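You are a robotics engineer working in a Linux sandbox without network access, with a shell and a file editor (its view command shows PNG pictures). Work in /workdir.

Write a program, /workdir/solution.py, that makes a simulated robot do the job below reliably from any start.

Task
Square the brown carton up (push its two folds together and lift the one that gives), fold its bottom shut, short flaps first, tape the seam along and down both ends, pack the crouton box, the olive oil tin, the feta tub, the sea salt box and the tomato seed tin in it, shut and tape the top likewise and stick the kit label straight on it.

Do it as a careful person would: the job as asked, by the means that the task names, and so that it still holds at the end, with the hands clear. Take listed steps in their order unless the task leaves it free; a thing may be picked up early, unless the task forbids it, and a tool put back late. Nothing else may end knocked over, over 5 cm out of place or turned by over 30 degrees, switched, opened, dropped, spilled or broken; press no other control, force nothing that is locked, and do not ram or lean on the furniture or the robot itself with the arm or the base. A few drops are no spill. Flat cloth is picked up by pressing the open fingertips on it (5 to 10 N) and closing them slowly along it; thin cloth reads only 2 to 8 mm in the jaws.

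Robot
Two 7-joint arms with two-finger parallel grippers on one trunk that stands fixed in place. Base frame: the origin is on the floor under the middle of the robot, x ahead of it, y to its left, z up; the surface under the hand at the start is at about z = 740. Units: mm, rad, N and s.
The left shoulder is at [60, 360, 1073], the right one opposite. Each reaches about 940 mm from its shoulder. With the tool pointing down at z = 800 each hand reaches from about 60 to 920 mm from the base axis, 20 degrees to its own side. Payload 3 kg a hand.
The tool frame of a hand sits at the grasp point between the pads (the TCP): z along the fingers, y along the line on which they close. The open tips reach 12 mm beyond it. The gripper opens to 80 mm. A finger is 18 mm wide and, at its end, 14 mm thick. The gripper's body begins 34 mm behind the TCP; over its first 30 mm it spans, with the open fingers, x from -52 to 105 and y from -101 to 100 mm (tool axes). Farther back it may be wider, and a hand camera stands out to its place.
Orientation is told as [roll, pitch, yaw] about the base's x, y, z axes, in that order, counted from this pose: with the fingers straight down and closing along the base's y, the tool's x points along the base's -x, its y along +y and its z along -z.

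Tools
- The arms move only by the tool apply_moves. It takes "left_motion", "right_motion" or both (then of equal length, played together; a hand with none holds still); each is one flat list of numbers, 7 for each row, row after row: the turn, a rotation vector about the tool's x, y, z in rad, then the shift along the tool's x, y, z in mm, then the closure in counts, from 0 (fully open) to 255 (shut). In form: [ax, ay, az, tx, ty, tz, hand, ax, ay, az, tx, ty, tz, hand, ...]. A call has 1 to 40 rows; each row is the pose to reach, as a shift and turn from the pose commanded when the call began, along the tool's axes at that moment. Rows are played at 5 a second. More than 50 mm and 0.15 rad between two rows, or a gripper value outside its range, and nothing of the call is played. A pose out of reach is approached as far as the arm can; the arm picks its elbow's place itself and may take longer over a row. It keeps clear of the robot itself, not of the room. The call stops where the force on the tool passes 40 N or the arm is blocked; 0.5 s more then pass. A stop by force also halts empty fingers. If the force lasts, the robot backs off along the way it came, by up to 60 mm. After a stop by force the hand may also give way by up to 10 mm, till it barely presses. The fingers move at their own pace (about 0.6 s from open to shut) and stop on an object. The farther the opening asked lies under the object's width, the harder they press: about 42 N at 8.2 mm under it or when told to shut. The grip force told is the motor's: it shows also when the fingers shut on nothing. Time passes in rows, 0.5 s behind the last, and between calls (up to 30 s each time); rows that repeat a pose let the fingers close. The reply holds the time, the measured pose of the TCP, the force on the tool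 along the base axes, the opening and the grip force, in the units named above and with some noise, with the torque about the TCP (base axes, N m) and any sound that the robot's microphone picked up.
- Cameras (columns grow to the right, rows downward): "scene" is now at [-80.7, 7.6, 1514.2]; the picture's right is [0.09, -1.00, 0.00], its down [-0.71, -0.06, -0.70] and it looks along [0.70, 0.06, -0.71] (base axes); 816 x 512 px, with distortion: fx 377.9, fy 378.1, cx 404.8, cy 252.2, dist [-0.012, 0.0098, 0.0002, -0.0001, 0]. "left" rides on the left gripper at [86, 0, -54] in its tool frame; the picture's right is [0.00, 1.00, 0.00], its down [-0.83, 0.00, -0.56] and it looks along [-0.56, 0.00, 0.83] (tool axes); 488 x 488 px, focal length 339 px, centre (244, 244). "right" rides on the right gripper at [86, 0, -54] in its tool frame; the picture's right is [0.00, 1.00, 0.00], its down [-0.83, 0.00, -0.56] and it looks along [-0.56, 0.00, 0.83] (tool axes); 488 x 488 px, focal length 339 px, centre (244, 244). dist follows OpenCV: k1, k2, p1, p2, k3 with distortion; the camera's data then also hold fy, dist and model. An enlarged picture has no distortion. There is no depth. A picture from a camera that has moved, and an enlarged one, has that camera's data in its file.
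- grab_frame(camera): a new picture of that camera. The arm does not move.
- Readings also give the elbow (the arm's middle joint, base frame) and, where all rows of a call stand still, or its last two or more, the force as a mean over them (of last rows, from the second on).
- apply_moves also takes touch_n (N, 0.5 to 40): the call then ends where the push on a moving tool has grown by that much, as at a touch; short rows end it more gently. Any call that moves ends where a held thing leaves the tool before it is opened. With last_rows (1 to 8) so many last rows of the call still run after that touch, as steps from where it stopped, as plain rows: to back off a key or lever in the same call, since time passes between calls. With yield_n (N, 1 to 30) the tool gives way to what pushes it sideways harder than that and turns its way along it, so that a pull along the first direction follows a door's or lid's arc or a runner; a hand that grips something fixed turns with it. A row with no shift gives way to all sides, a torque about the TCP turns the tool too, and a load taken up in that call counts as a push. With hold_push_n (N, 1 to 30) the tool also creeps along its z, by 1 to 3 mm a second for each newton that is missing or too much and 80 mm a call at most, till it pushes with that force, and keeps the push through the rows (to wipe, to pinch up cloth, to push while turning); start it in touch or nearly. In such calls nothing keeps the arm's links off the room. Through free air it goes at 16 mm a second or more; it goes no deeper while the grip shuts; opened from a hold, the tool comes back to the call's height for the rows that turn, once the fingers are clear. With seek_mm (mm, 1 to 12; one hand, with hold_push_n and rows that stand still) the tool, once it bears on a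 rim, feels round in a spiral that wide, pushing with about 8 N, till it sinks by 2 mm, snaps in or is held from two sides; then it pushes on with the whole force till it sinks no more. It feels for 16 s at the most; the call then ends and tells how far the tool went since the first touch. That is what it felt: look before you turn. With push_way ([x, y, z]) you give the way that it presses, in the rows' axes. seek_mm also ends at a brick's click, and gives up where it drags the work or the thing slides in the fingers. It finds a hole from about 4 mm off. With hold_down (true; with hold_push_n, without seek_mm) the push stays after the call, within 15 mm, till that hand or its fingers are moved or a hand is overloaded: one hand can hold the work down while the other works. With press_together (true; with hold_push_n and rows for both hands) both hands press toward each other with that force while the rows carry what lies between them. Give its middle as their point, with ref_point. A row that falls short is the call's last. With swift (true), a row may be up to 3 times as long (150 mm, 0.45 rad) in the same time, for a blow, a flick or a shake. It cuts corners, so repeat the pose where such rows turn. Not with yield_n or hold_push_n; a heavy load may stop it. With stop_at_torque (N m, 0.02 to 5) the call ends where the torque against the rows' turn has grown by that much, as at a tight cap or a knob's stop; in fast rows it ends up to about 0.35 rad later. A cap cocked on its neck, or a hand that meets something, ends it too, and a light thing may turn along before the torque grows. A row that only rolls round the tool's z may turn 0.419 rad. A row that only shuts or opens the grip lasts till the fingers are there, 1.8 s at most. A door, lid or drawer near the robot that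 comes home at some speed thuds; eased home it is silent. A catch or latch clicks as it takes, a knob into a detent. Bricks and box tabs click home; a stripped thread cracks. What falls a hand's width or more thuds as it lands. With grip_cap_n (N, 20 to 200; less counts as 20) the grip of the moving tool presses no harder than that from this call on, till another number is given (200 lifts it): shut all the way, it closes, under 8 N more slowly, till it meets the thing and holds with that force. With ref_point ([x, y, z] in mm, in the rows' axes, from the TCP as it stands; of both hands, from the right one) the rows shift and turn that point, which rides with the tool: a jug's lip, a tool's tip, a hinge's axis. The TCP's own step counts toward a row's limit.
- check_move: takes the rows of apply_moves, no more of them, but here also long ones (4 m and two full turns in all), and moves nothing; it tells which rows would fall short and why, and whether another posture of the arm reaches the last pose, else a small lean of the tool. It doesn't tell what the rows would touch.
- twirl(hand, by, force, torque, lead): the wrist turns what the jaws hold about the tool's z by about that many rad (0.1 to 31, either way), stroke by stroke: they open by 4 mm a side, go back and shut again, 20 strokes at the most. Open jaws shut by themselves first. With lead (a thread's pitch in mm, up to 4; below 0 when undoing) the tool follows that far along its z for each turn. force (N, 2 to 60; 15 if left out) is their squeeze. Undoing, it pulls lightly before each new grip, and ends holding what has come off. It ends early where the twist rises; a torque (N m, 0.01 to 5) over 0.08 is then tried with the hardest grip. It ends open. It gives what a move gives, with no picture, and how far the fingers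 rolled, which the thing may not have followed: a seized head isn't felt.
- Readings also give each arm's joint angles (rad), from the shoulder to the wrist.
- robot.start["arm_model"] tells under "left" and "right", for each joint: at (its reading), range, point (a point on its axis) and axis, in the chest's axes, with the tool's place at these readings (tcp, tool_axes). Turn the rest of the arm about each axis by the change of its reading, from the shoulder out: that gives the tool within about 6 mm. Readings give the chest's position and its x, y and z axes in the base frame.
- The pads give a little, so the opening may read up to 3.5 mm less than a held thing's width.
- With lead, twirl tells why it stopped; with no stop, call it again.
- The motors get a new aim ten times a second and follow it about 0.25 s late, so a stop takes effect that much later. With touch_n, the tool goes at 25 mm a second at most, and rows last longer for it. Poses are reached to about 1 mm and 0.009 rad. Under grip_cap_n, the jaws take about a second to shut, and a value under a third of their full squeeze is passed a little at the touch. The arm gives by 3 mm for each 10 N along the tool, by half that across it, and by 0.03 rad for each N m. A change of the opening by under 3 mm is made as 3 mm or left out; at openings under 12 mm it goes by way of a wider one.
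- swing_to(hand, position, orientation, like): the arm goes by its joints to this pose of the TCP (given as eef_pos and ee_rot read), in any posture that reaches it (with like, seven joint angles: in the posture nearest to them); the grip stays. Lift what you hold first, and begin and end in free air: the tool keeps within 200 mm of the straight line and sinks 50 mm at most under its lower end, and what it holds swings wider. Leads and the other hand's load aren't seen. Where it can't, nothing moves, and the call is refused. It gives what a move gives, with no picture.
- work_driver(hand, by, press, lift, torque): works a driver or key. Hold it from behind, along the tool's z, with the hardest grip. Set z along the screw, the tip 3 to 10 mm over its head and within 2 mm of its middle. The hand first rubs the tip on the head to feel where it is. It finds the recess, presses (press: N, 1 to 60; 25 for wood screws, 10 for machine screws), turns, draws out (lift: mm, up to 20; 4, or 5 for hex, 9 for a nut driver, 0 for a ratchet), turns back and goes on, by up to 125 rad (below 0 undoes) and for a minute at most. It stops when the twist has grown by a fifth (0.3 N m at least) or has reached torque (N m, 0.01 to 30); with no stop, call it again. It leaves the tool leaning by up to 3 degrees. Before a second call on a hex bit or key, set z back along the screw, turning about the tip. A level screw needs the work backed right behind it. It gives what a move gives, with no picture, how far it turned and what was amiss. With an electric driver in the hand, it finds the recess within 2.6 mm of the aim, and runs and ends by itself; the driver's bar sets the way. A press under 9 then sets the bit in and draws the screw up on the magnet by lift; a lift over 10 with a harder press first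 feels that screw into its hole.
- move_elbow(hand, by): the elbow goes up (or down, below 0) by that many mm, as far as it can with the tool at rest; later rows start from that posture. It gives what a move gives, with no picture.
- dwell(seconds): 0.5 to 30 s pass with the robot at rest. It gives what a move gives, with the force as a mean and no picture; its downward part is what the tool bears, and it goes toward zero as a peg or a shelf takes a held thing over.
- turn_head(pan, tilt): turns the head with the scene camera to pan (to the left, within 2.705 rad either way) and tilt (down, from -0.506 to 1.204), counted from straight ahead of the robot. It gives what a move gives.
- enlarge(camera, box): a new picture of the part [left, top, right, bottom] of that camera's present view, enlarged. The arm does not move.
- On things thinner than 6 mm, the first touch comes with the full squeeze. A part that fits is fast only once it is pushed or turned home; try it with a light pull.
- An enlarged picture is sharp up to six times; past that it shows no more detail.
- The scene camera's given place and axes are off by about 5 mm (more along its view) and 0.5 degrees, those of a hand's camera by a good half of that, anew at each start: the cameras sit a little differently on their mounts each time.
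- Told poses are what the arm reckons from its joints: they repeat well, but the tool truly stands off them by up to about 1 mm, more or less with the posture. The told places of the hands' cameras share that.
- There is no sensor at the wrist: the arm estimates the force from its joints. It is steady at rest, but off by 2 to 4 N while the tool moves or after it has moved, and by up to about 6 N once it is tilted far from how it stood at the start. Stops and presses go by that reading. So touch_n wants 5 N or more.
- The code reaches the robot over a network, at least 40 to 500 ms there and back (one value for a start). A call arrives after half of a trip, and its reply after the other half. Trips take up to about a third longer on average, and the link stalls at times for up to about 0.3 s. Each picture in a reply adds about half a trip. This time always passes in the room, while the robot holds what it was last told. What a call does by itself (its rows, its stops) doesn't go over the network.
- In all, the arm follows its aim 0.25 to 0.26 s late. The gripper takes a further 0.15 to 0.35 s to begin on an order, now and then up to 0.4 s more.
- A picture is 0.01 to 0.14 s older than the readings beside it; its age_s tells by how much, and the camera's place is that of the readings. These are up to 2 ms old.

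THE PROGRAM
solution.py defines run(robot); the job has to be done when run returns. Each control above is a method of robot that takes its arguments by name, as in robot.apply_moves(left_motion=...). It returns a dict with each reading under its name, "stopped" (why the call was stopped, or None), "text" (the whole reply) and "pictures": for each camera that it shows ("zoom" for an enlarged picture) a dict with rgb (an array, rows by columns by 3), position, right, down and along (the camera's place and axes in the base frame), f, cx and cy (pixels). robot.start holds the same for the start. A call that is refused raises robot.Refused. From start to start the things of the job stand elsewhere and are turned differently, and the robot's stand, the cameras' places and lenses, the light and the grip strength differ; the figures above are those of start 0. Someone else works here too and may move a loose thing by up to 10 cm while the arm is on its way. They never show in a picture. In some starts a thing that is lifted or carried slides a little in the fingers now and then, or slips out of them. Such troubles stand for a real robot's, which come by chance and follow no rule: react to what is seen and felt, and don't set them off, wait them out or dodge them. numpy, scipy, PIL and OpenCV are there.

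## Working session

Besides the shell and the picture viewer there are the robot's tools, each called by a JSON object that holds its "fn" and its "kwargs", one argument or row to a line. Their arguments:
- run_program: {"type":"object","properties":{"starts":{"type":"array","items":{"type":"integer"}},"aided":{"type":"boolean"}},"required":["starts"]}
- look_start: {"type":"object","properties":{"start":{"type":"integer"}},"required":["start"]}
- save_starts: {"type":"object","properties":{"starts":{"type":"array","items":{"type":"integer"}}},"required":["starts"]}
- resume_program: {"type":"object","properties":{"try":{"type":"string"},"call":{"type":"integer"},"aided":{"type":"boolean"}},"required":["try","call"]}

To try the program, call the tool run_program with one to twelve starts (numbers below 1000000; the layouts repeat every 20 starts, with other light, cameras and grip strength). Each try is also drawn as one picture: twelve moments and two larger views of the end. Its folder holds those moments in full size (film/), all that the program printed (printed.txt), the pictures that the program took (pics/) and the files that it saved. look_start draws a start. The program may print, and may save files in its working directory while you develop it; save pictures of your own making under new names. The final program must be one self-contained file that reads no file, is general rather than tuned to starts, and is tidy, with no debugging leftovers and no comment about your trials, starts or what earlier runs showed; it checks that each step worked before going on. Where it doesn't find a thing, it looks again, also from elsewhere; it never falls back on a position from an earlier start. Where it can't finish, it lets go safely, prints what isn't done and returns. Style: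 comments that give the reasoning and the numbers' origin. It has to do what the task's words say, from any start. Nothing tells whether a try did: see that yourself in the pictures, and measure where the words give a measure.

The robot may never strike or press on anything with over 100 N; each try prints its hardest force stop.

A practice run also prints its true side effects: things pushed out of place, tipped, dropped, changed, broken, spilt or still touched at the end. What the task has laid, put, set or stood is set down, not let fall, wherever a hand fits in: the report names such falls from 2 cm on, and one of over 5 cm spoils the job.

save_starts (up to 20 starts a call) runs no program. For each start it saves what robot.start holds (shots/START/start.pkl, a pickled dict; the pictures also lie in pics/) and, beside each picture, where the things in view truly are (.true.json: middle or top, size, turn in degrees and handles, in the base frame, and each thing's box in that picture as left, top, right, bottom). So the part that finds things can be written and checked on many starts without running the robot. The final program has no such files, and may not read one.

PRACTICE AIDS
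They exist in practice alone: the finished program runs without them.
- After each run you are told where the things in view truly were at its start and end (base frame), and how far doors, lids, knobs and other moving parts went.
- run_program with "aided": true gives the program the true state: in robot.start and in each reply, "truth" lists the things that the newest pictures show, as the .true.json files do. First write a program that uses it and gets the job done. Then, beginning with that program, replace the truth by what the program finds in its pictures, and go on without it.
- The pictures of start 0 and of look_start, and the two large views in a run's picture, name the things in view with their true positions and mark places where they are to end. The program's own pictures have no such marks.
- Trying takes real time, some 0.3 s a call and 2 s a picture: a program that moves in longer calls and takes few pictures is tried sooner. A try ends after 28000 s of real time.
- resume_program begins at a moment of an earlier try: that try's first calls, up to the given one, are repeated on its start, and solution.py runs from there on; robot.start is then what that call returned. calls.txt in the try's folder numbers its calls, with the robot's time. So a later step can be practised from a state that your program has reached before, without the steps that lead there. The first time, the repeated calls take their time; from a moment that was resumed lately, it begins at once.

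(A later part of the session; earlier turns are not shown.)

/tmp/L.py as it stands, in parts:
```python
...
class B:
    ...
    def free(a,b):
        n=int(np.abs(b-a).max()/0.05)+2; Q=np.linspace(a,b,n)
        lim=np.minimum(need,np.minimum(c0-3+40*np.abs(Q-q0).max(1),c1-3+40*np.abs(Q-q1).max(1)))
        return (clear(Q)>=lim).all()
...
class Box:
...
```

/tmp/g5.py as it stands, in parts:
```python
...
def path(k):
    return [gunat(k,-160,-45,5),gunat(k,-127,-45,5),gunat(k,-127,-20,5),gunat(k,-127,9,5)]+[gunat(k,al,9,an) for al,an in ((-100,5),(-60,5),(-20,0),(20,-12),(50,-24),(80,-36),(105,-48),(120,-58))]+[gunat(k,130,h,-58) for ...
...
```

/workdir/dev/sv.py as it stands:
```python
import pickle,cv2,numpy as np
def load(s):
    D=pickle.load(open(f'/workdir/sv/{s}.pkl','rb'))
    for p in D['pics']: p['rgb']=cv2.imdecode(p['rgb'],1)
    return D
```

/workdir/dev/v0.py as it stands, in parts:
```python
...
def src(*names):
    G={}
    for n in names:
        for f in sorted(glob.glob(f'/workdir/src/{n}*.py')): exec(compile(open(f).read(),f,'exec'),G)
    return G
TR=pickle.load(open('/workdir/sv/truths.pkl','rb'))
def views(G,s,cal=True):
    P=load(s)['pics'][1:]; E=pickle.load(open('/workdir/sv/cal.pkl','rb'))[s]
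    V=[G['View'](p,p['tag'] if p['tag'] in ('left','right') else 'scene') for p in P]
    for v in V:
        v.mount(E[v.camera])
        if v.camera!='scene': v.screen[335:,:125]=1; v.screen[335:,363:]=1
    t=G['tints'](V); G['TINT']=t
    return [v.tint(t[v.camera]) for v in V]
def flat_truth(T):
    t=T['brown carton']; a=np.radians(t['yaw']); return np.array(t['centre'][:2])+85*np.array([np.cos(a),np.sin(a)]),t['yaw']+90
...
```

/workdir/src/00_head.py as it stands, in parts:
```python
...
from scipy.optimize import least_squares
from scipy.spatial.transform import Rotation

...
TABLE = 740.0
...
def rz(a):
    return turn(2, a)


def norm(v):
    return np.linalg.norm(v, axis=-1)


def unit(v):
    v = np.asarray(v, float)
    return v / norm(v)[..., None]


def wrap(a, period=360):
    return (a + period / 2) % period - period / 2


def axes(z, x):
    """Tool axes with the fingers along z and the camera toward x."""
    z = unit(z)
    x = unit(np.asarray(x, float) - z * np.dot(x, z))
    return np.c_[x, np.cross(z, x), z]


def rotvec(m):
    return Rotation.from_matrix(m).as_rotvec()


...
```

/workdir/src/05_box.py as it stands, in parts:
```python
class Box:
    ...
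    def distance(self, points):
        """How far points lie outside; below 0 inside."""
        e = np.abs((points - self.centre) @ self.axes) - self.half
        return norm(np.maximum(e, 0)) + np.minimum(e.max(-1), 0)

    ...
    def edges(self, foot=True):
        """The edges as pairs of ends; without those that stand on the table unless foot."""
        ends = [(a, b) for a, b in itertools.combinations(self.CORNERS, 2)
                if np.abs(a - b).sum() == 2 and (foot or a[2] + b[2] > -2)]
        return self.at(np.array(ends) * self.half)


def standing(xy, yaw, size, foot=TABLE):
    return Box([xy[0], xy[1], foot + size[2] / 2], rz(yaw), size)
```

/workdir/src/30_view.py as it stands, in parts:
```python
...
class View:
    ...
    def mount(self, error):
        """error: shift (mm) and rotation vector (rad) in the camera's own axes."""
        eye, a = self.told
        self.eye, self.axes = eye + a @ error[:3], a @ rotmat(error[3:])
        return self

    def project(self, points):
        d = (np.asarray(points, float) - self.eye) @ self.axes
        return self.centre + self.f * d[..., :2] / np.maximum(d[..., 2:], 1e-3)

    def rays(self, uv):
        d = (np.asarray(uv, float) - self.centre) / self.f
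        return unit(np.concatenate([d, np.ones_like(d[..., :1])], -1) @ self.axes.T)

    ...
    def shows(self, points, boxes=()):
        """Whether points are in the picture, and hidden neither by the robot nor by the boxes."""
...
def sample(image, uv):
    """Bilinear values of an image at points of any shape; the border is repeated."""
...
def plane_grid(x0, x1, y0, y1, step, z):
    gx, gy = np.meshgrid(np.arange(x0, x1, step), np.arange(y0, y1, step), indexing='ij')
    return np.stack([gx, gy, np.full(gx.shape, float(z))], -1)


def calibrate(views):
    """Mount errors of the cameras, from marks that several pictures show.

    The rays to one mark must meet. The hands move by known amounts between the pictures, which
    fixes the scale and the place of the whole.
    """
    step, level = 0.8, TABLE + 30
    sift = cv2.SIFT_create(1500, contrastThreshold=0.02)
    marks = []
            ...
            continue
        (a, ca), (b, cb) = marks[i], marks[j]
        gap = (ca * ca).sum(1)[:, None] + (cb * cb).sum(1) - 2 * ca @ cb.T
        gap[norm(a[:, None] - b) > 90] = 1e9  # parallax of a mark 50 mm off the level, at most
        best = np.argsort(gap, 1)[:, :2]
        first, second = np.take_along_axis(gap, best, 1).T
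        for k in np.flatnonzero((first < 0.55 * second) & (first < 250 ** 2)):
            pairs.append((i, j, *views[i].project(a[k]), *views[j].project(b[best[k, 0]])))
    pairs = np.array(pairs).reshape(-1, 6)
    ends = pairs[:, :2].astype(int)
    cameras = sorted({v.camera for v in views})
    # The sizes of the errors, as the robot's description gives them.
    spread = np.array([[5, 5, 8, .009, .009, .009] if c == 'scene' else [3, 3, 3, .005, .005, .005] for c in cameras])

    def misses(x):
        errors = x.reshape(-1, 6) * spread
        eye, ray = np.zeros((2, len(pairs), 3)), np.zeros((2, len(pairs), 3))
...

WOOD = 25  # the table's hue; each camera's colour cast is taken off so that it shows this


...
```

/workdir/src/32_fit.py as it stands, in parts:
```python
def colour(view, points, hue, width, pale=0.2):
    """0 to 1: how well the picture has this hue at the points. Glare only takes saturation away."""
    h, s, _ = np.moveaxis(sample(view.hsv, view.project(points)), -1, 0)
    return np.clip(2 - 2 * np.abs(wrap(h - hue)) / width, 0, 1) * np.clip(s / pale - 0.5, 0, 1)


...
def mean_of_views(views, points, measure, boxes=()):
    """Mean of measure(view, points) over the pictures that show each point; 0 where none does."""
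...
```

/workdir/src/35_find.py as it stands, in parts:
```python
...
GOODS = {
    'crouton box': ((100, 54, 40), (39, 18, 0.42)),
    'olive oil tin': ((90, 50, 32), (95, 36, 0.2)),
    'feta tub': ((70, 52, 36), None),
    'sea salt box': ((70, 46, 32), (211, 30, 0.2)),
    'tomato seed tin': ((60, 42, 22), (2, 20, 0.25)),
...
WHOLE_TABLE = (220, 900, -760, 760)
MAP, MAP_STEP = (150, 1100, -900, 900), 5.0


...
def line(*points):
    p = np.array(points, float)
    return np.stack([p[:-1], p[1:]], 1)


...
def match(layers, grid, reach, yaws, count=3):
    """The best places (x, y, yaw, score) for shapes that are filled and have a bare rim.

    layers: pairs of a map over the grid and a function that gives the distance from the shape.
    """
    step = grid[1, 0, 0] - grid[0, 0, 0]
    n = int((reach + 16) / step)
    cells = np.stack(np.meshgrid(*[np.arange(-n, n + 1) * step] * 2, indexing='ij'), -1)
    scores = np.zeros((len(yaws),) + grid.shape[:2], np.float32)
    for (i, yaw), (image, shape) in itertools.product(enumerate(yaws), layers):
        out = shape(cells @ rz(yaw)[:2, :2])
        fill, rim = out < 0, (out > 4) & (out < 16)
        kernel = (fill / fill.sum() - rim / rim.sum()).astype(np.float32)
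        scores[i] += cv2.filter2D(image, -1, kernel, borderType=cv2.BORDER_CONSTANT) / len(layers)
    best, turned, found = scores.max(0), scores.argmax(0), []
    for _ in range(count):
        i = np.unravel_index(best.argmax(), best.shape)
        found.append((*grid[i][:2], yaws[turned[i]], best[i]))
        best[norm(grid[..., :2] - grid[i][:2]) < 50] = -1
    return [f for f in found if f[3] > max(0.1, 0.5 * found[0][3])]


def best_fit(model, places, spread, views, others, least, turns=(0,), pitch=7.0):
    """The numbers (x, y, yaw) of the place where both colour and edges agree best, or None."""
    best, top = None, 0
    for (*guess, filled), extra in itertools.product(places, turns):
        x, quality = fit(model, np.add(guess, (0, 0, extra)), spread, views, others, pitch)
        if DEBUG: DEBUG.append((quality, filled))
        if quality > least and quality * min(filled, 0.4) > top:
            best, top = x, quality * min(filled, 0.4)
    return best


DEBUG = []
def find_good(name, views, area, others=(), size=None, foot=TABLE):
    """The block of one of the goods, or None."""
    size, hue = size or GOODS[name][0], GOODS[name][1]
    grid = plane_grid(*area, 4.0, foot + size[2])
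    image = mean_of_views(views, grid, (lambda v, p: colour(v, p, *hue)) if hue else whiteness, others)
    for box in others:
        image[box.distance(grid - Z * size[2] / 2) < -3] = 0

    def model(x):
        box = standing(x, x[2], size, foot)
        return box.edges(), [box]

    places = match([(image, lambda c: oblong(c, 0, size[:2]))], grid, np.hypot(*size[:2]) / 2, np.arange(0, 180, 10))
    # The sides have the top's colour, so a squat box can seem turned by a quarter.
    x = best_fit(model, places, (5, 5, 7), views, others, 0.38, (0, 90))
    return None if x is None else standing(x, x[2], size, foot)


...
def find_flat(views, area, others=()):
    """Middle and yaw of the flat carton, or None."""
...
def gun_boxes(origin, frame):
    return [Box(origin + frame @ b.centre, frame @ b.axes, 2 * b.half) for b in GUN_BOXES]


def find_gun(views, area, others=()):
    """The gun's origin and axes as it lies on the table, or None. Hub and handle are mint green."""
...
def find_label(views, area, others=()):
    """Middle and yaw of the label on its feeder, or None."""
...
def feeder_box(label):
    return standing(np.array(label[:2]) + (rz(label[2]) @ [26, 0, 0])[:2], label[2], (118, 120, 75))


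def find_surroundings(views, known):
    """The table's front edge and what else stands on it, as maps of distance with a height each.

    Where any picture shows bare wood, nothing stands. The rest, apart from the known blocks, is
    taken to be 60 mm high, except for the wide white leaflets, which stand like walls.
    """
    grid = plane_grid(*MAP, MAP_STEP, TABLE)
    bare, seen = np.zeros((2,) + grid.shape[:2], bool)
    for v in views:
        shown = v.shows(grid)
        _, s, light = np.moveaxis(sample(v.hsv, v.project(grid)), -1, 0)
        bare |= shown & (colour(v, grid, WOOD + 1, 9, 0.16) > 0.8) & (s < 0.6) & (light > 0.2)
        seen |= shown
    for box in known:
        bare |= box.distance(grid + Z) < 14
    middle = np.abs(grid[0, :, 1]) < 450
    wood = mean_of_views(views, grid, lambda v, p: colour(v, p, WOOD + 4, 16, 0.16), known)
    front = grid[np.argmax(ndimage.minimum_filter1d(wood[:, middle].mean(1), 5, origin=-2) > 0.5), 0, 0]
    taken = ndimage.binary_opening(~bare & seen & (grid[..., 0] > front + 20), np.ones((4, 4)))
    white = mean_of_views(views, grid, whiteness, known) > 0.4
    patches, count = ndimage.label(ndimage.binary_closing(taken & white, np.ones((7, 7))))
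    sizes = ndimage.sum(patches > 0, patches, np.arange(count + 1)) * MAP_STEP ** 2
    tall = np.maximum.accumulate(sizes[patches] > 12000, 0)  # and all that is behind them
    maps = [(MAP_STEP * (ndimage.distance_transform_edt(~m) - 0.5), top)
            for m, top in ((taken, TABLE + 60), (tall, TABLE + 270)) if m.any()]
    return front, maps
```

```bash
cd /workdir && python - <<'E'
s=open('src/30_view.py').read()
a=s.index("def calibrate"); b=s.index("    pairs = np.array(pairs).reshape(-1, 6)")
body=s[a:b].replace("def calibrate(views):","def getpairs(views):")+"    return np.array(pairs)\n"
open('/tmp/gp.py','w').write(body)
E
cat > /tmp/t.py <<'E'
from v0 import *
G=src('00','05','30','32','35'); exec(open('/tmp/gp.py').read(),G); globals().update(G)
np.set_printoptions(precision=1,suppress=True,linewidth=200)
import os
if not os.path.exists('/tmp/pairs.pkl'): pickle.dump({s:getpairs(views(G,s,False)) for s in range(20)},open('/tmp/pairs.pkl','wb'))
PA=pickle.load(open('/tmp/pairs.pkl','rb')); CAL=pickle.load(open('sv/cal.pkl','rb'))
for s in range(20):
    V=views(G,s,False); pairs=PA[s]; ends=pairs[:,:2].astype(int); cams=['left','right','scene']
    spread=np.array([[3,3,3,.005,.005,.005,.01,.01]]*2+[[5,5,8,.009,.009,.009,.02,.02]])
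    def geo(x):
        E=x.reshape(-1,8)*spread; eye,ray=np.zeros((2,2,len(pairs),3))
        for n,v in enumerate(V):
            e=E[cams.index(v.camera)]; v.mount(e[:6])
            for k in (0,1):
                m=ends[:,k]==n; d=(pairs[m,2+2*k:4+2*k]-v.centre)/v.f; d=d*(1+e[6]+e[7]*(d*d).sum(1))[:,None]
                eye[k,m]=v.eye; ray[k,m]=v.rays(d*v.f+v.centre)
        return eye,ray
    def miss(x):
        eye,ray=geo(x); return ((eye[1]-eye[0])*unit(np.cross(ray[0],ray[1]))).sum(1)
    x=np.zeros(24)
    for soft in (6,3,2,1,.7,.5):
        w=1/(1+(miss(x)/soft)**2); pair=ends[:,0]*11+ends[:,1]; w/=np.sqrt(np.maximum(1,np.bincount(pair,w**2,121)[pair]/20))
        x=least_squares(lambda x:np.r_[miss(x)*w/soft,x],x,max_nfev=4).x
    m=miss(x); eye,ray=geo(x); n=np.cross(ray[0],ray[1]); t=(np.cross(eye[1]-eye[0],ray[1])*n).sum(1)/(n*n).sum(1); P=eye[0]+ray[0]*t[:,None]
    ok=abs(m)<1; sc=ends[:,0]<3; tb=ok&(abs(P[:,2]-740)<6); E=x.reshape(-1,8)*spread
    print(s,'in',ok.sum(),'scene',(ok&sc).sum(),'table',tb.sum(),(tb&sc).sum(),'z %.1f %.1f'%(np.median(P[tb&~sc,2]),np.median(P[tb&sc,2])),'f,k1 %',E[:,6:].ravel()*100)
E
./py /tmp/t.py
```

```text
0 in 1920 scene 832 table 236 113 z 740.7 743.5 f,k1 % [ 0.2 -0.2  0.3  0.1  0.2 -0.6]
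1 in 1812 scene 888 table 399 178 z 740.2 743.5 f,k1 % [ 0.1  0.3 -0.2 -0.4 -0.5 -1.1]
2 in 2741 scene 1368 table 228 151 z 740.2 739.1 f,k1 % [ 0.4  0.1  0.2 -0.1 -0.  -0.1]
3 in 2731 scene 1102 table 398 198 z 739.9 739.6 f,k1 % [-0.1 -0.1 -0.3 -0.  -0.2 -0.2]
4 in 2899 scene 1314 table 278 140 z 739.2 737.9 f,k1 % [ 0.1 -0.   0.2  0.3  0.1 -0. ]
5 in 1748 scene 751 table 285 142 z 740.4 739.7 f,k1 % [-0.1  0.   0.2  0.3  0.1 -0. ]
6 in 2328 scene 1067 table 348 206 z 740.2 740.0 f,k1 % [ 0.1  0.  -0.4  0.1  0.3 -0.2]
7 in 1809 scene 837 table 371 255 z 740.6 739.3 f,k1 % [ 0.5 -0.3  0.3 -0.4 -0.5 -1. ]
8 in 2337 scene 1029 table 175 60 z 740.0 740.5 f,k1 % [-0.1 -0.1  0.3  0.   0.1 -0. ]
9 in 1491 scene 848 table 118 57 z 740.8 741.4 f,k1 % [-0.3 -0.1  0.4  0.2 -0.1  0. ]
10 in 2999 scene 1417 table 297 107 z 740.9 741.4 f,k1 % [-0.1 -0.1 -0.2 -0.2 -0.2 -0.2]
11 in 1788 scene 687 table 225 117 z 740.3 739.0 f,k1 % [ 0.1  0.2 -0.   0.3 -0.5 -0. ]
12 in 1627 scene 544 table 228 102 z 739.3 739.2 f,k1 % [ 0.5  0.   0.2 -0.2 -0.1  0.4]
13 in 3349 scene 1728 table 202 116 z 740.3 738.5 f,k1 % [-0.1  0.3  0.5 -0.5  0.   0.6]
14 in 2245 scene 980 table 195 26 z 740.4 744.6 f,k1 % [ 0.1 -0.1 -0.1 -0.   1.7 -1. ]
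15 in 2717 scene 1360 table 195 76 z 740.5 740.8 f,k1 % [-0.1  0.  -0.1  0.   0.2 -0.6]
16 in 3250 scene 1681 table 328 169 z 739.7 739.5 f,k1 % [ 0.5  0.1  0.2  0.2  0.  -0. ]
17 in 2165 scene 1016 table 359 161 z 740.3 740.1 f,k1 % [-0.2 -0.   0.2  0.4  0.2 -0.2]
18 in 1953 scene 811 table 322 153 z 739.9 740.1 f,k1 % [ 0.1  0.1 -0.   0.   0.1 -0.3]
19 in 1615 scene 880 table 371 206 z 739.1 741.6 f,k1 % [-0.   0.1  0.  -0.1 -0.1 -0.2]
```

```bash
cd /workdir && python - <<'E'
s=open('src/30_view.py').read()
a=s.index("def calibrate"); b=s.index("\nWOOD = 25")
s=s[:a]+'''def shared_marks(views):
    """Marks that pictures have in common: each mark's picture and place in it, and pairs of marks."""
    step, level = 0.8, TABLE + 30
    sift = cv2.SIFT_create(2000, contrastThreshold=0.015)
    places, codes = [], []
    for v in views:
        # Seen from straight above, a mark looks the same from every camera.
        ray = v.rays(v.size / 2)
        x, y, _ = v.eye + ray * (level - v.eye[2]) / ray[2]
        grid = plane_grid(max(200, x - 350), x + 350, y - 420, y + 420, step, level)
        top = sample(cv2.cvtColor(v.rgb, cv2.COLOR_RGB2GRAY), v.project(grid))
        keys, code = sift.detectAndCompute(top, cv2.erode(v.shows(grid).astype(np.uint8), np.ones((9, 9))))
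        places.append(grid[0, 0] + step * np.array([(k.pt[1], k.pt[0], 0) for k in keys]).reshape(-1, 3))
        codes.append(code)
    first = np.cumsum([0] + [len(p) for p in places])
    pairs = []
    for i, j in itertools.combinations(range(len(views)), 2):
        if norm(views[i].eye - views[j].eye) < 30 or min(len(places[i]), len(places[j])) < 2:
            continue
        gap = (codes[i] ** 2).sum(1)[:, None] + (codes[j] ** 2).sum(1) - 2 * codes[i] @ codes[j].T
        gap[cdist(places[i], places[j]) > 90] = 400 ** 2  # more than the parallax of any of the things
        best, (least, second) = gap.argmin(1), np.partition(gap, 1, 1)[:, :2].T
        sure = (least < 0.55 * second) & (least < 250 ** 2) & (gap.argmin(0)[best] == np.arange(len(best)))
        pairs += [(first[i] + k, first[j] + best[k]) for k in np.flatnonzero(sure)]
    return (np.repeat(np.arange(len(views)), np.diff(first)),
            np.concatenate([v.project(p) for v, p in zip(views, places)]), np.array(pairs).reshape(-1, 2))


def calibrate(views):
    """How each camera sits on its mount.

    The rays to one mark must meet. The hands move by known amounts between the pictures, which
    fixes the scale and the place of the whole.
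    """
    picture, uv, pairs = MARKS or shared_marks(views)
    cameras = sorted({v.camera for v in views})
    # The sizes of the errors, as the robot's description gives them.
    spread = np.array([[5, 5, 8, .009, .009, .009] if c == 'scene' else [3, 3, 3, .005, .005, .005] for c in cameras])

    def rays(x, marks):
        eye, ray = np.zeros((2,) + marks.shape + (3,))
        for n, v in enumerate(views):
            v.mount((x.reshape(-1, 6) * spread)[cameras.index(v.camera)])
            mine = picture[marks] == n
            eye[mine], ray[mine] = v.eye, v.rays(uv[marks[mine]])
        return eye, ray

    def pair_miss(x):
        eye, ray = rays(x, pairs)
        return ((eye[:, 1] - eye[:, 0]) * unit(np.cross(ray[:, 0], ray[:, 1]))).sum(1)[:, None]

    def solve(miss, x, softs):
        for soft in softs:  # wrong matches are weighed down step by step
            weight = 1 / (1 + (norm(miss(x)) / soft) ** 2)
            weight *= np.sqrt(min(1, 600 / (weight ** 2).sum())) / soft  # many marks share one error of the arm
            x = least_squares(lambda x: np.r_[(miss(x) * weight[:, None]).ravel(), x], x, max_nfev=3).x
        return x

    x = solve(pair_miss, np.zeros(spread.size), (6, 3))
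    # A mark in three or more pictures also fixes depth, which a pair leaves free.
    good = pairs[norm(pair_miss(x)) < 3]
    _, track = connected_components(coo_matrix((np.ones(len(good)), good.T), (len(uv),) * 2), directed=False)
    length = np.bincount(track)
    pictures = np.bincount(np.unique(np.c_[track, picture], axis=0)[:, 0])
    marks = np.flatnonzero(((length >= 3) & (length == pictures))[track])
    track = np.unique(track[marks], return_inverse=True)[1]

    def track_miss(x):
        eye, ray = rays(x, marks)
        across = np.eye(3) - ray[:, :, None] * ray[:, None]
        a, b = np.zeros((track.max() + 1, 3, 3)), np.zeros((track.max() + 1, 3, 1))
        np.add.at(a, track, across)
        np.add.at(b, track, across @ eye[..., None])
        return (across @ (np.linalg.solve(a, b)[track] - eye[..., None]))[..., 0]

    x = solve(track_miss, x, (4, 2, 1, 0.7, 0.7))
    return dict(zip(cameras, x.reshape(-1, 6) * spread)), norm(track_miss(x))

MARKS=None
'''+s[b:]
open('src/30_view.py','w').write(s)
s=open('src/00_head.py').read()
s=s.replace("from scipy.spatial.transform","from scipy.sparse import coo_matrix\nfrom scipy.sparse.csgraph import connected_components\nfrom scipy.spatial.distance import cdist\nfrom scipy.spatial.transform")
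open('src/00_head.py','w').write(s)
E
cat > dev/vcal.py <<'E'
from v0 import *
G=src('00','05','30','32','35'); globals().update(G)
np.set_printoptions(precision=1,suppress=True,linewidth=200)
import os
if not os.path.exists('/tmp/marks.pkl'): pickle.dump({s:shared_marks(views(G,s,False)) for s in range(20)},open('/tmp/marks.pkl','wb'))
M=pickle.load(open('/tmp/marks.pkl','rb')); out={}; errs=[]
for s in range(20):
    V=views(G,s,False); G['MARKS']=M[s]; E,left=calibrate(V); out[s]=E; T=TR[s]; o=[]; e=[]
    g=T['green tape gun']; O=np.array(g['centre'])+rz(g['yaw'])@[142,-50.4,0]; c,yaw=flat_truth(T); f=T['kit label']
    for E3,p in ((GUN_EDGES[:44]@rz(g['yaw']).T,O),(FLAT_EDGES@rz(yaw).T,np.r_[c,0]),(LABEL_EDGES@rz(f['yaw']+90).T,np.array(f['centre']))):
        for W in ([v for v in V if v.camera!='scene'],V[:3]):
            x,q=fit(lambda x:(E3+p+[*x,0],[]),[0,0],[3,3],W); o.append('%4.1f %4.1f'%(*x,)); e.append(norm(x))
    errs.append(e)
    if len(sys.argv)>1: print('%2d'%s,len(left),(left<1).sum(),' |'.join(o))
print(np.sqrt(np.mean(np.square(errs),0)),np.max(errs,0))
pickle.dump(out,open('/workdir/sv/cal.pkl','wb'))
E
./py dev/vcal.py 1
```

```text
 0 1548 1304  1.3  1.1 | 1.2  1.4 | 0.4  1.1 | 1.2  1.3 |-0.4  1.8 | 1.1  2.3
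 1 1587 1439 -1.6  1.2 |-2.5  1.0 | 0.8  0.5 |-0.1  0.5 | 0.3  0.9 | 0.9  0.6
 2 2131 1891 -2.4  0.0 |-2.7 -0.1 |-1.5 -0.3 |-1.9  1.2 |-1.6 -0.6 |-1.3 -0.2
 3 2145 1929 -1.6  2.1 |-1.7  2.2 | 0.5  2.2 | 0.2  1.9 |-0.5  1.3 |-0.4  1.5
 4 2229 2008 -0.8  0.1 |-1.6  0.6 | 0.0  0.2 |-0.0  0.2 | 0.7  0.5 | 0.4  0.4
 5 1585 1308 -1.4 -0.7 |-1.0 -0.4 |-0.5 -1.0 |-1.5 -0.6 | 0.7  0.7 | 0.8  1.3
 6 1788 1590 -0.9  0.2 |-0.9 -0.3 |-1.7 -0.8 |-1.5 -0.5 |-0.7  0.3 |-0.7  0.6
 7 1777 1547 -1.2 -0.0 |-0.3  0.2 |-0.3 -0.4 |-0.4 -0.1 |-1.0 -0.7 |-1.2 -0.4
 8 1996 1752  1.2  1.4 | 1.9  0.1 | 2.6  0.0 | 2.8  0.0 | 0.4 -0.3 | 1.5  0.1
 9 1399 1153  1.0 -0.8 | 1.7 -1.2 | 0.7 -0.9 | 1.3 -0.6 | 0.4 -0.3 | 0.8 -0.1
10 2140 1884 -0.7  0.1 | 0.1 -0.6 | 0.3 -1.0 | 1.1 -1.5 | 0.3 -0.8 | 0.9 -0.5
11 1488 1259  0.3  1.2 | 0.5  0.7 | 0.8  0.2 | 0.6  0.6 | 0.5  0.5 | 0.7  0.8
12 1461 1232 -0.9  1.0 |-0.4  1.5 |-0.0  0.9 | 0.2  0.9 |-1.1  0.4 |-1.4  0.7
13 2697 2469  0.0  1.3 | 1.0  1.7 | 0.4  0.3 | 1.6  0.8 |-0.5 -0.2 | 0.3  0.4
14 1885 1629  0.6  0.5 | 0.0  0.0 | 1.5 -0.7 | 1.1 -0.4 | 0.5 -0.4 | 1.1  0.1
15 2285 1963  0.6 -1.9 | 2.4 -2.2 | 1.8 -0.9 | 2.2 -1.2 | 0.9 -0.9 | 2.7  0.2
16 2362 2099 -2.0 -0.1 |-2.5  0.2 |-0.8  0.4 |-0.9  0.4 |-0.5  1.2 |-0.6  0.8
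17 1599 1334 -0.8 -1.2 |-0.5 -1.6 | 0.0 -1.5 | 0.2 -0.6 |-0.1 -1.8 |-0.4 -1.7
18 1540 1395 -0.5  0.3 |-0.4  1.2 |-0.6  0.9 |-1.0  1.0 |-0.3  1.0 |-1.2  1.1
19 1561 1328  0.6 -0.6 | 0.5 -0.5 | 0.7 -0.5 | 0.4 -0.5 |-0.3 -0.2 |-0.4 -0.3
[1.5 1.8 1.4 1.5 1.1 1.4] [2.7 3.2 2.6 2.8 1.8 2.7]
```

```bash
cd /workdir && python - <<'E'
s=open('src/35_find.py').read()
s=s.replace("""        box = standing(x, x[2], size, foot)
        return box.edges(), [box]
""","""        # Edges are rounded by about 1 mm, and a frame is printed 2.5 mm inside the top's outline.
        box = standing(x, x[2], np.subtract(size, (1.6, 1.6, 0.4)), foot)
        frame = np.array([(1, 1), (1, -1), (-1, -1), (-1, 1), (1, 1)]) * (np.array(size[:2]) / 2 - 2.5)
        return np.concatenate([box.edges(), line(*box.at(np.c_[frame, [size[2] / 2] * 5]))]), [box]
""")
open('src/35_find.py','w').write(s)
E
cat > dev/vall.py <<'E'
from v0 import *
G=src('00','05','30','32','35'); globals().update(G)
np.set_printoptions(precision=1,suppress=True,linewidth=200)
def dbg():
    d=sorted(DEBUG[1:],key=lambda q:-q[0]*min(q[1],.4)); DEBUG[:]=[0]
    return ('q%.2f f%.2f'%d[0] if d else '')+('/%.2f %.2f'%d[1] if len(d)>1 else '          ')
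DEBUG.append(0); tiles=[]; W={}
for s in range(20):
    V=views(G,s); T=TR[s]; t0=time.time(); o=[]
    x=find_flat(V,(200,960,-560,460)); p,R=find_gun(V,WHOLE_TABLE); l=find_label(V,WHOLE_TABLE); dbg()
    oth=gun_boxes(p,R)+[feeder_box(l)]; w=[]; B={}
    for n in GOODS:
        B[n]=b=find_good(n,V,WHOLE_TABLE,oth); t=T[n]; d=dbg()
        w.append('%.0f/%.0f '%(norm(b.centre[:2]-t['centre'][:2]),abs(wrap(np.degrees(rotvec(b.axes)[2])-t['yaw'],180)))+d[1:5] if b else 'none')
        if not b or norm(b.centre[:2]-t['centre'][:2])>8: B[n]=standing(t['centre'],t['yaw'],t['size'])
    front,maps=find_surroundings(V,oth+list(B.values())+[standing(x,x[2],(274,412,12))])
    W[s]=dict(flat=x,gun=(p,R),label=l,goods={n:(b.centre,np.degrees(rotvec(b.axes)[2])) for n,b in B.items()},front=front,maps=maps)
    print('%2d'%s,*w,front,sep=' | ')
    grid=plane_grid(*MAP,MAP_STEP,TABLE); sc=[v for v in V if v.camera=='scene']
    rgb=np.stack([mean_of_views(sc,grid,lambda v,p:sample(v.rgb,v.project(p))[:,k]) for k in range(3)],-1).astype(np.uint8)
    for (m,top),col in zip(maps,([0,0,255],[255,0,0])): rgb[m<0]=rgb[m<0]//2+np.array(col,np.uint8)//2
    rgb[int((front-MAP[0])/5)]=[0,255,0]; tiles.append(rgb[::-1,::-1,::-1])
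pickle.dump(W,open('/workdir/sv/found.pkl','wb'))
cv2.imwrite('/tmp/a.png',np.vstack([np.hstack(tiles[i:i+4]) for i in range(0,20,4)]))
E
./py dev/vall.py
```

```text
 0 | 2/0 0.74 | 2/0 0.76 | 2/1 0.63 | 1/0 0.71 | 2/0 0.71 | 385.0
 1 | 1/0 0.75 | 1/1 0.77 | 1/1 0.65 | 2/0 0.71 | 1/1 0.62 | 270.0
 2 | 1/0 0.77 | 2/0 0.73 | 1/0 0.73 | 1/0 0.75 | 1/1 0.73 | 285.0
 3 | 1/0 0.70 | 0/1 0.73 | 1/0 0.66 | 1/0 0.75 | 2/1 0.76 | 290.0
 4 | 1/0 0.69 | 1/0 0.72 | 2/0 0.57 | 1/1 0.70 | 196/53 0.41 | 235.0
 5 | 2/0 0.67 | 0/0 0.71 | 2/0 0.56 | 1/0 0.71 | 1/1 0.72 | 265.0
 6 | 1/0 0.71 | 2/0 0.74 | 2/0 0.62 | 0/1 0.74 | 1/0 0.73 | 240.0
 7 | 0/1 0.74 | 2/0 0.72 | 1/0 0.67 | 1/0 0.76 | 0/0 0.65 | 335.0
 8 | 2/0 0.64 | 3/1 0.68 | 3/0 0.55 | 3/1 0.68 | 2/1 0.70 | 385.0
 9 | 1/1 0.77 | 1/0 0.75 | 2/0 0.74 | 2/0 0.73 | 1/1 0.71 | 335.0
10 | 2/2 0.71 | 1/0 0.75 | 1/2 0.59 | 1/1 0.72 | 1/1 0.70 | 435.0
11 | 2/0 0.60 | 1/0 0.71 | 1/0 0.56 | 2/1 0.67 | 2/0 0.78 | 235.0
12 | 2/0 0.60 | 0/0 0.70 | 0/0 0.57 | 0/0 0.67 | 1/0 0.73 | 435.0
13 | 1/0 0.66 | 1/0 0.69 | 2/1 0.61 | 1/0 0.69 | 3/1 0.70 | 285.0
14 | 0/0 0.77 | 1/0 0.76 | 1/0 0.60 | 1/0 0.74 | 1/1 0.71 | 285.0
15 | 2/0 0.68 | 0/0 0.74 | 2/0 0.63 | 1/0 0.70 | 2/0 0.78 | 390.0
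16 | 1/0 0.76 | 0/1 0.75 | 2/0 0.63 | 1/0 0.74 | 190/1 0.39 | 320.0
17 | 2/0 0.80 | 2/0 0.72 | 2/1 0.61 | 3/0 0.70 | none | 335.0
18 | 1/0 0.77 | 2/1 0.74 | 1/0 0.70 | 2/0 0.73 | 1/0 0.74 | 385.0
19 | 1/1 0.76 | 0/0 0.72 | 1/1 0.65 | 1/0 0.72 | 1/0 0.73 | 335.0
```

View /tmp/a.png

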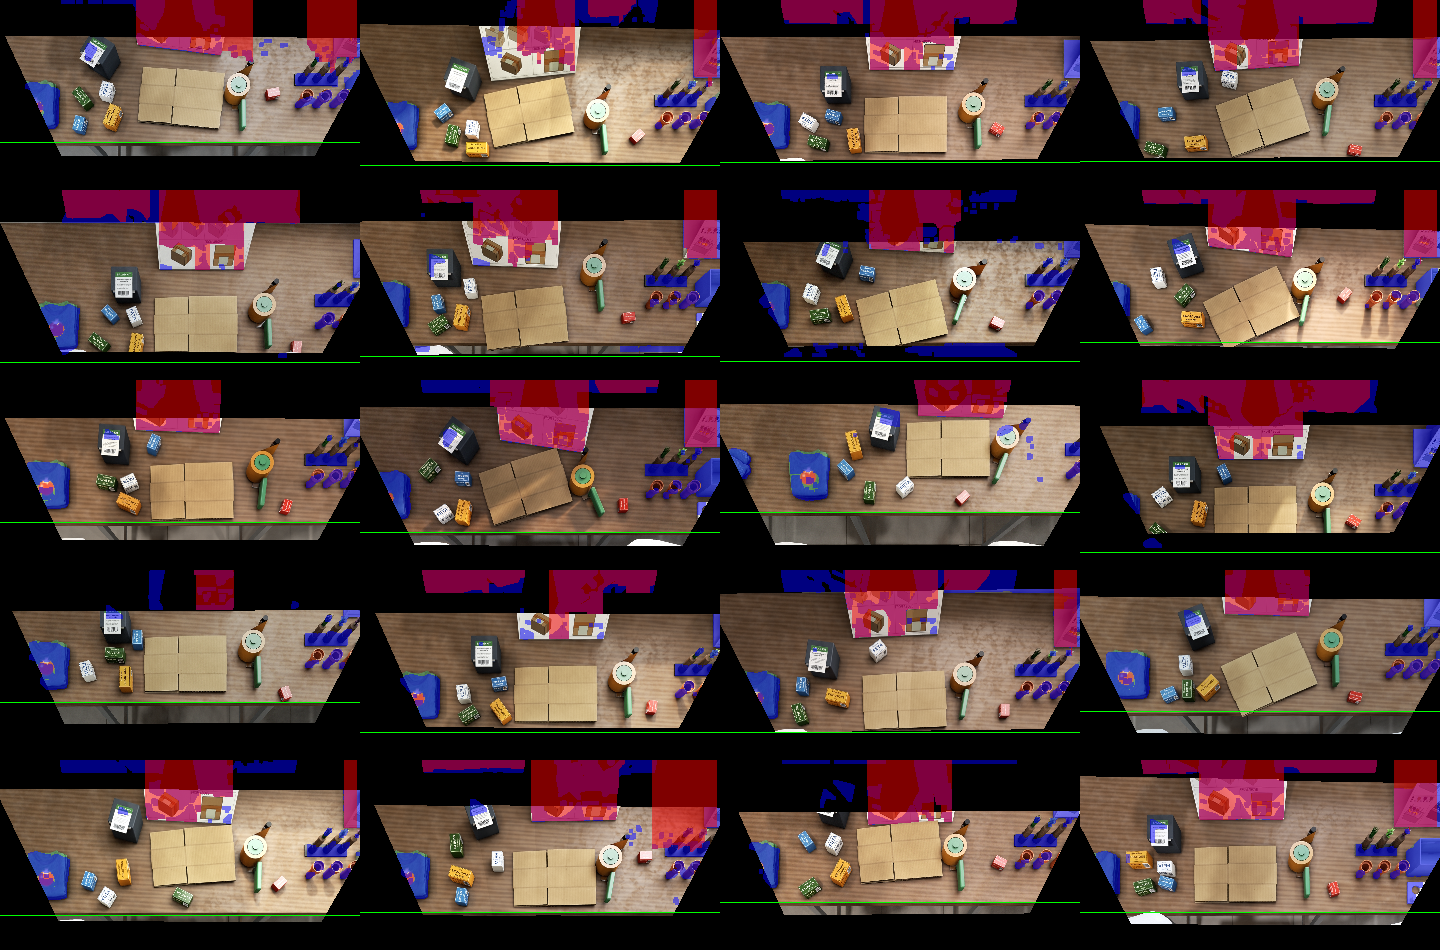

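```bash
cd /workdir && python - <<'E'
s=open('src/30_view.py').read()
s=s.replace('''    def track_miss(x):
        eye, ray = rays(x, marks)
''','''    def meet(x):
        eye, ray = rays(x, marks)
''').replace('''        return (across @ (np.linalg.solve(a, b)[track] - eye[..., None]))[..., 0]

    x = solve(track_miss, x, (4, 2, 1, 0.7, 0.7))
    return dict(zip(cameras, x.reshape(-1, 6) * spread)), norm(track_miss(x))
''','''        points = np.linalg.solve(a, b)
        return points[..., 0], (across @ (points[track] - eye[..., None]))[..., 0]

    x = solve(lambda x: meet(x)[1], x, (4, 2, 1, 0.7, 0.7))
    points, miss = meet(x)
    return dict(zip(cameras, x.reshape(-1, 6) * spread)), points[np.bincount(track, norm(miss) > 1.5) == 0]
''').replace('"""How each camera sits on its mount.','"""How each camera sits on its mount, and the places of the marks that tell so.')
open('src/30_view.py','w').write(s)
s=open('src/35_find.py').read()
a=s.index("def find_surroundings")
s=s[:a]+'''def find_front(views, others):
    """x of the table's front edge. The scene camera also sees the lower edge of the 30 mm top."""
    def model(x):
        top = Box((x[0] + 300, 0, TABLE - 15), rz(x[1]), (600, 1000, 30))
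        return np.concatenate([line(top.at((-300, -450, z)), top.at((-300, 450, z))) for z in (-15, 15)]), [top]

    fits = [fit(model, (x, 0), (12, 0.5), views, others, 25, (1, 0.2)) for x in range(220, 500, 40)]
    return max(fits, key=lambda f: f[1])[0][0]


def find_leaflet(marks):
    """The leaflet behind the carton, as a block on the plane of its print; None if there is none."""
    marks = marks[(marks[:, 2] > TABLE + 15) & (marks[:, 0] > 550) & (np.abs(marks[:, 1]) < 550)]
    rng, on = np.random.default_rng(0), np.zeros(len(marks), bool)
    for a, b, c in marks[rng.integers(len(marks), size=(300, 3))] if len(marks) else ():
        normal = unit(np.cross(b - a, c - a) + 1e-9)
        flat = np.abs((marks - a) @ normal) < 3
        if abs(normal[0]) > 0.6 and flat.sum() > on.sum():
            on = flat
    if on.sum() < 15:
        return None
    middle = marks[on].mean(0)
    normal = np.linalg.svd(marks[on] - middle, full_matrices=False)[2][2]
    frame = axes(normal * np.sign(normal[0]), Z)
    across = (marks[on] - middle) @ frame[:, 1]
    # An A3 sheet, 420 by 297: where its print was seen only in part, it may reach on either way.
    middle += frame[:, 1] * (across.max() + across.min()) / 2 + frame[:, 0] * (TABLE - middle[2]) / frame[2, 0]
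    return Box(middle + frame @ (140, 0, 60), frame, (320, max(440, 840 - np.ptp(across)), 120))


def find_clutter(views, known, front):
    """Points over the things on the table that are no part of the job: no picture shows wood there."""
    grid = plane_grid(front + 20, 900, -850, 850, 5.0, TABLE)
    bare, seen = np.zeros((2,) + grid.shape[:2], bool)
    for v in views:
        shown = v.shows(grid)
        _, s, light = np.moveaxis(sample(v.hsv, v.project(grid)), -1, 0)
        bare |= shown & (colour(v, grid, WOOD + 1, 9, 0.12) > 0.8) & (s < 0.6) & (light > 0.2)
        seen |= shown
    for box in known:
        bare |= box.distance(grid + Z) < 25
    return grid[::2, ::2][ndimage.binary_opening(seen & ~bare, np.ones((5, 5)))[::2, ::2]]
'''
s=s.replace("MAP, MAP_STEP = (150, 1100, -900, 900), 5.0\n","")
s=s.replace("f[3] > max(0.1, 0.5 * found[0][3])","f[3] > max(0.08, 0.25 * found[0][3])")
s=s.replace("np.arange(0, 180, 10))\n","np.arange(0, 180, 10), 5)\n").replace("views, others, 0.38, (0, 90))","views, others, 0.48, (0, 90))").replace("min(filled, 0.4)","min(filled, 0.2)")
open('src/35_find.py','w').write(s)
s=open('dev/vall.py').read()
a=s.index("    front,maps="); b=s.index("pickle.dump(W")
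s=s[:a]+'''    known=oth+list(B.values())+[standing(x,x[2],(274,412,12))]
    G['MARKS']=M[s]; _,marks=calibrate(V); leaf=find_leaflet(marks); front=find_front(V,known); cl=find_clutter(V,known+[leaf],front)
    W[s]=dict(flat=x,gun=(p,R),label=l,goods={n:(b.centre,np.degrees(rotvec(b.axes)[2])) for n,b in B.items()},front=front,leaf=(leaf.centre,leaf.axes,2*leaf.half),clutter=cl)
    print('%2d'%s,*w,'%.0f'%front,'%.0f'%(2*leaf.half[1]),sep=' | ')
    grid=plane_grid(150,1100,-900,900,5,TABLE); sc=[v for v in V if v.camera=='scene']
    rgb=np.stack([mean_of_views(sc,grid,lambda v,p:sample(v.rgb,v.project(p))[:,k]) for k in range(3)],-1).astype(np.uint8)
    m=leaf.distance(grid)<0; rgb[m]=rgb[m]//2+np.array([127,0,0],np.uint8); rgb[((cl[:,0]-150)/5).astype(int),((cl[:,1]+900)/5).astype(int)]=[0,0,255]
    rgb[int((front-150)/5)]=[0,255,0]; tiles.append(rgb[::-1,::-1,::-1])
'''+s[b:]
s=s.replace("DEBUG.append(0);","M=pickle.load(open('/tmp/marks.pkl','rb')); DEBUG.append(0);").replace("min(q[1],.4)","min(q[1],.2)")
open('dev/vall.py','w').write(s)
E
./py dev/vall.py
```

```text
 0 | 2/0 0.74 | 2/0 0.76 | 2/1 0.63 | 1/0 0.71 | 2/0 0.71 | 385 | 440
 1 | 1/0 0.75 | 1/1 0.77 | 1/1 0.65 | 2/0 0.71 | 1/1 0.62 | 285 | 577
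 2 | 1/0 0.77 | 2/0 0.73 | 1/0 0.73 | 1/0 0.75 | 1/1 0.73 | 284 | 440
 3 | 1/0 0.70 | 0/1 0.73 | 1/0 0.66 | 1/0 0.75 | 2/1 0.76 | 285 | 607
 4 | 1/0 0.69 | 1/0 0.72 | 2/0 0.57 | 1/1 0.70 | 1/0 0.68 | 235 | 440
 5 | 2/0 0.67 | 0/0 0.71 | 2/0 0.56 | 1/0 0.71 | 1/1 0.72 | 335 | 440
 6 | 1/0 0.71 | 2/0 0.74 | 2/0 0.62 | 0/1 0.74 | 1/0 0.73 | 335 | 639
 7 | 0/1 0.74 | 2/0 0.72 | 1/0 0.67 | 1/0 0.76 | 0/0 0.65 | 335 | 672
 8 | 2/0 0.64 | 3/1 0.68 | 3/0 0.55 | 3/1 0.68 | 2/1 0.70 | 387 | 700
 9 | 1/1 0.77 | 1/0 0.75 | 2/0 0.74 | 2/0 0.73 | 1/1 0.71 | 336 | 642
10 | 2/2 0.71 | 1/0 0.75 | 1/2 0.59 | 1/1 0.72 | 1/1 0.70 | 435 | 440
11 | 2/0 0.60 | 1/0 0.71 | 1/0 0.56 | 2/1 0.67 | 2/0 0.78 | 237 | 440
12 | 2/0 0.60 | 0/0 0.70 | 0/0 0.57 | 0/0 0.67 | 1/0 0.73 | 435 | 527
13 | 1/0 0.66 | 1/0 0.69 | 2/1 0.61 | 1/0 0.69 | 3/1 0.70 | 286 | 440
14 | 0/0 0.77 | 1/0 0.76 | 1/0 0.60 | 1/0 0.74 | 1/1 0.71 | 286 | 557
15 | 2/0 0.68 | 0/0 0.74 | 2/0 0.63 | 1/0 0.70 | 2/0 0.78 | 386 | 689Traceback (most recent call last):
  File "/workdir/dev/vall.py", line 17, in <module>
    G['MARKS']=M[s]; _,marks=calibrate(V); leaf=find_leaflet(marks); front=find_front(V,known); cl=find_clutter(V,known+[leaf],front)
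                                                                                                   ~~~~~~~~~~~~^^^^^^^^^^^^^^^^^^^^^^
  File "/workdir/src/35_find.py", line 209, in find_clutter
    bare |= box.distance(grid + Z) < 25
            ^^^^^^^^^^^^
AttributeError: 'NoneType' object has no attribute 'distance'
```

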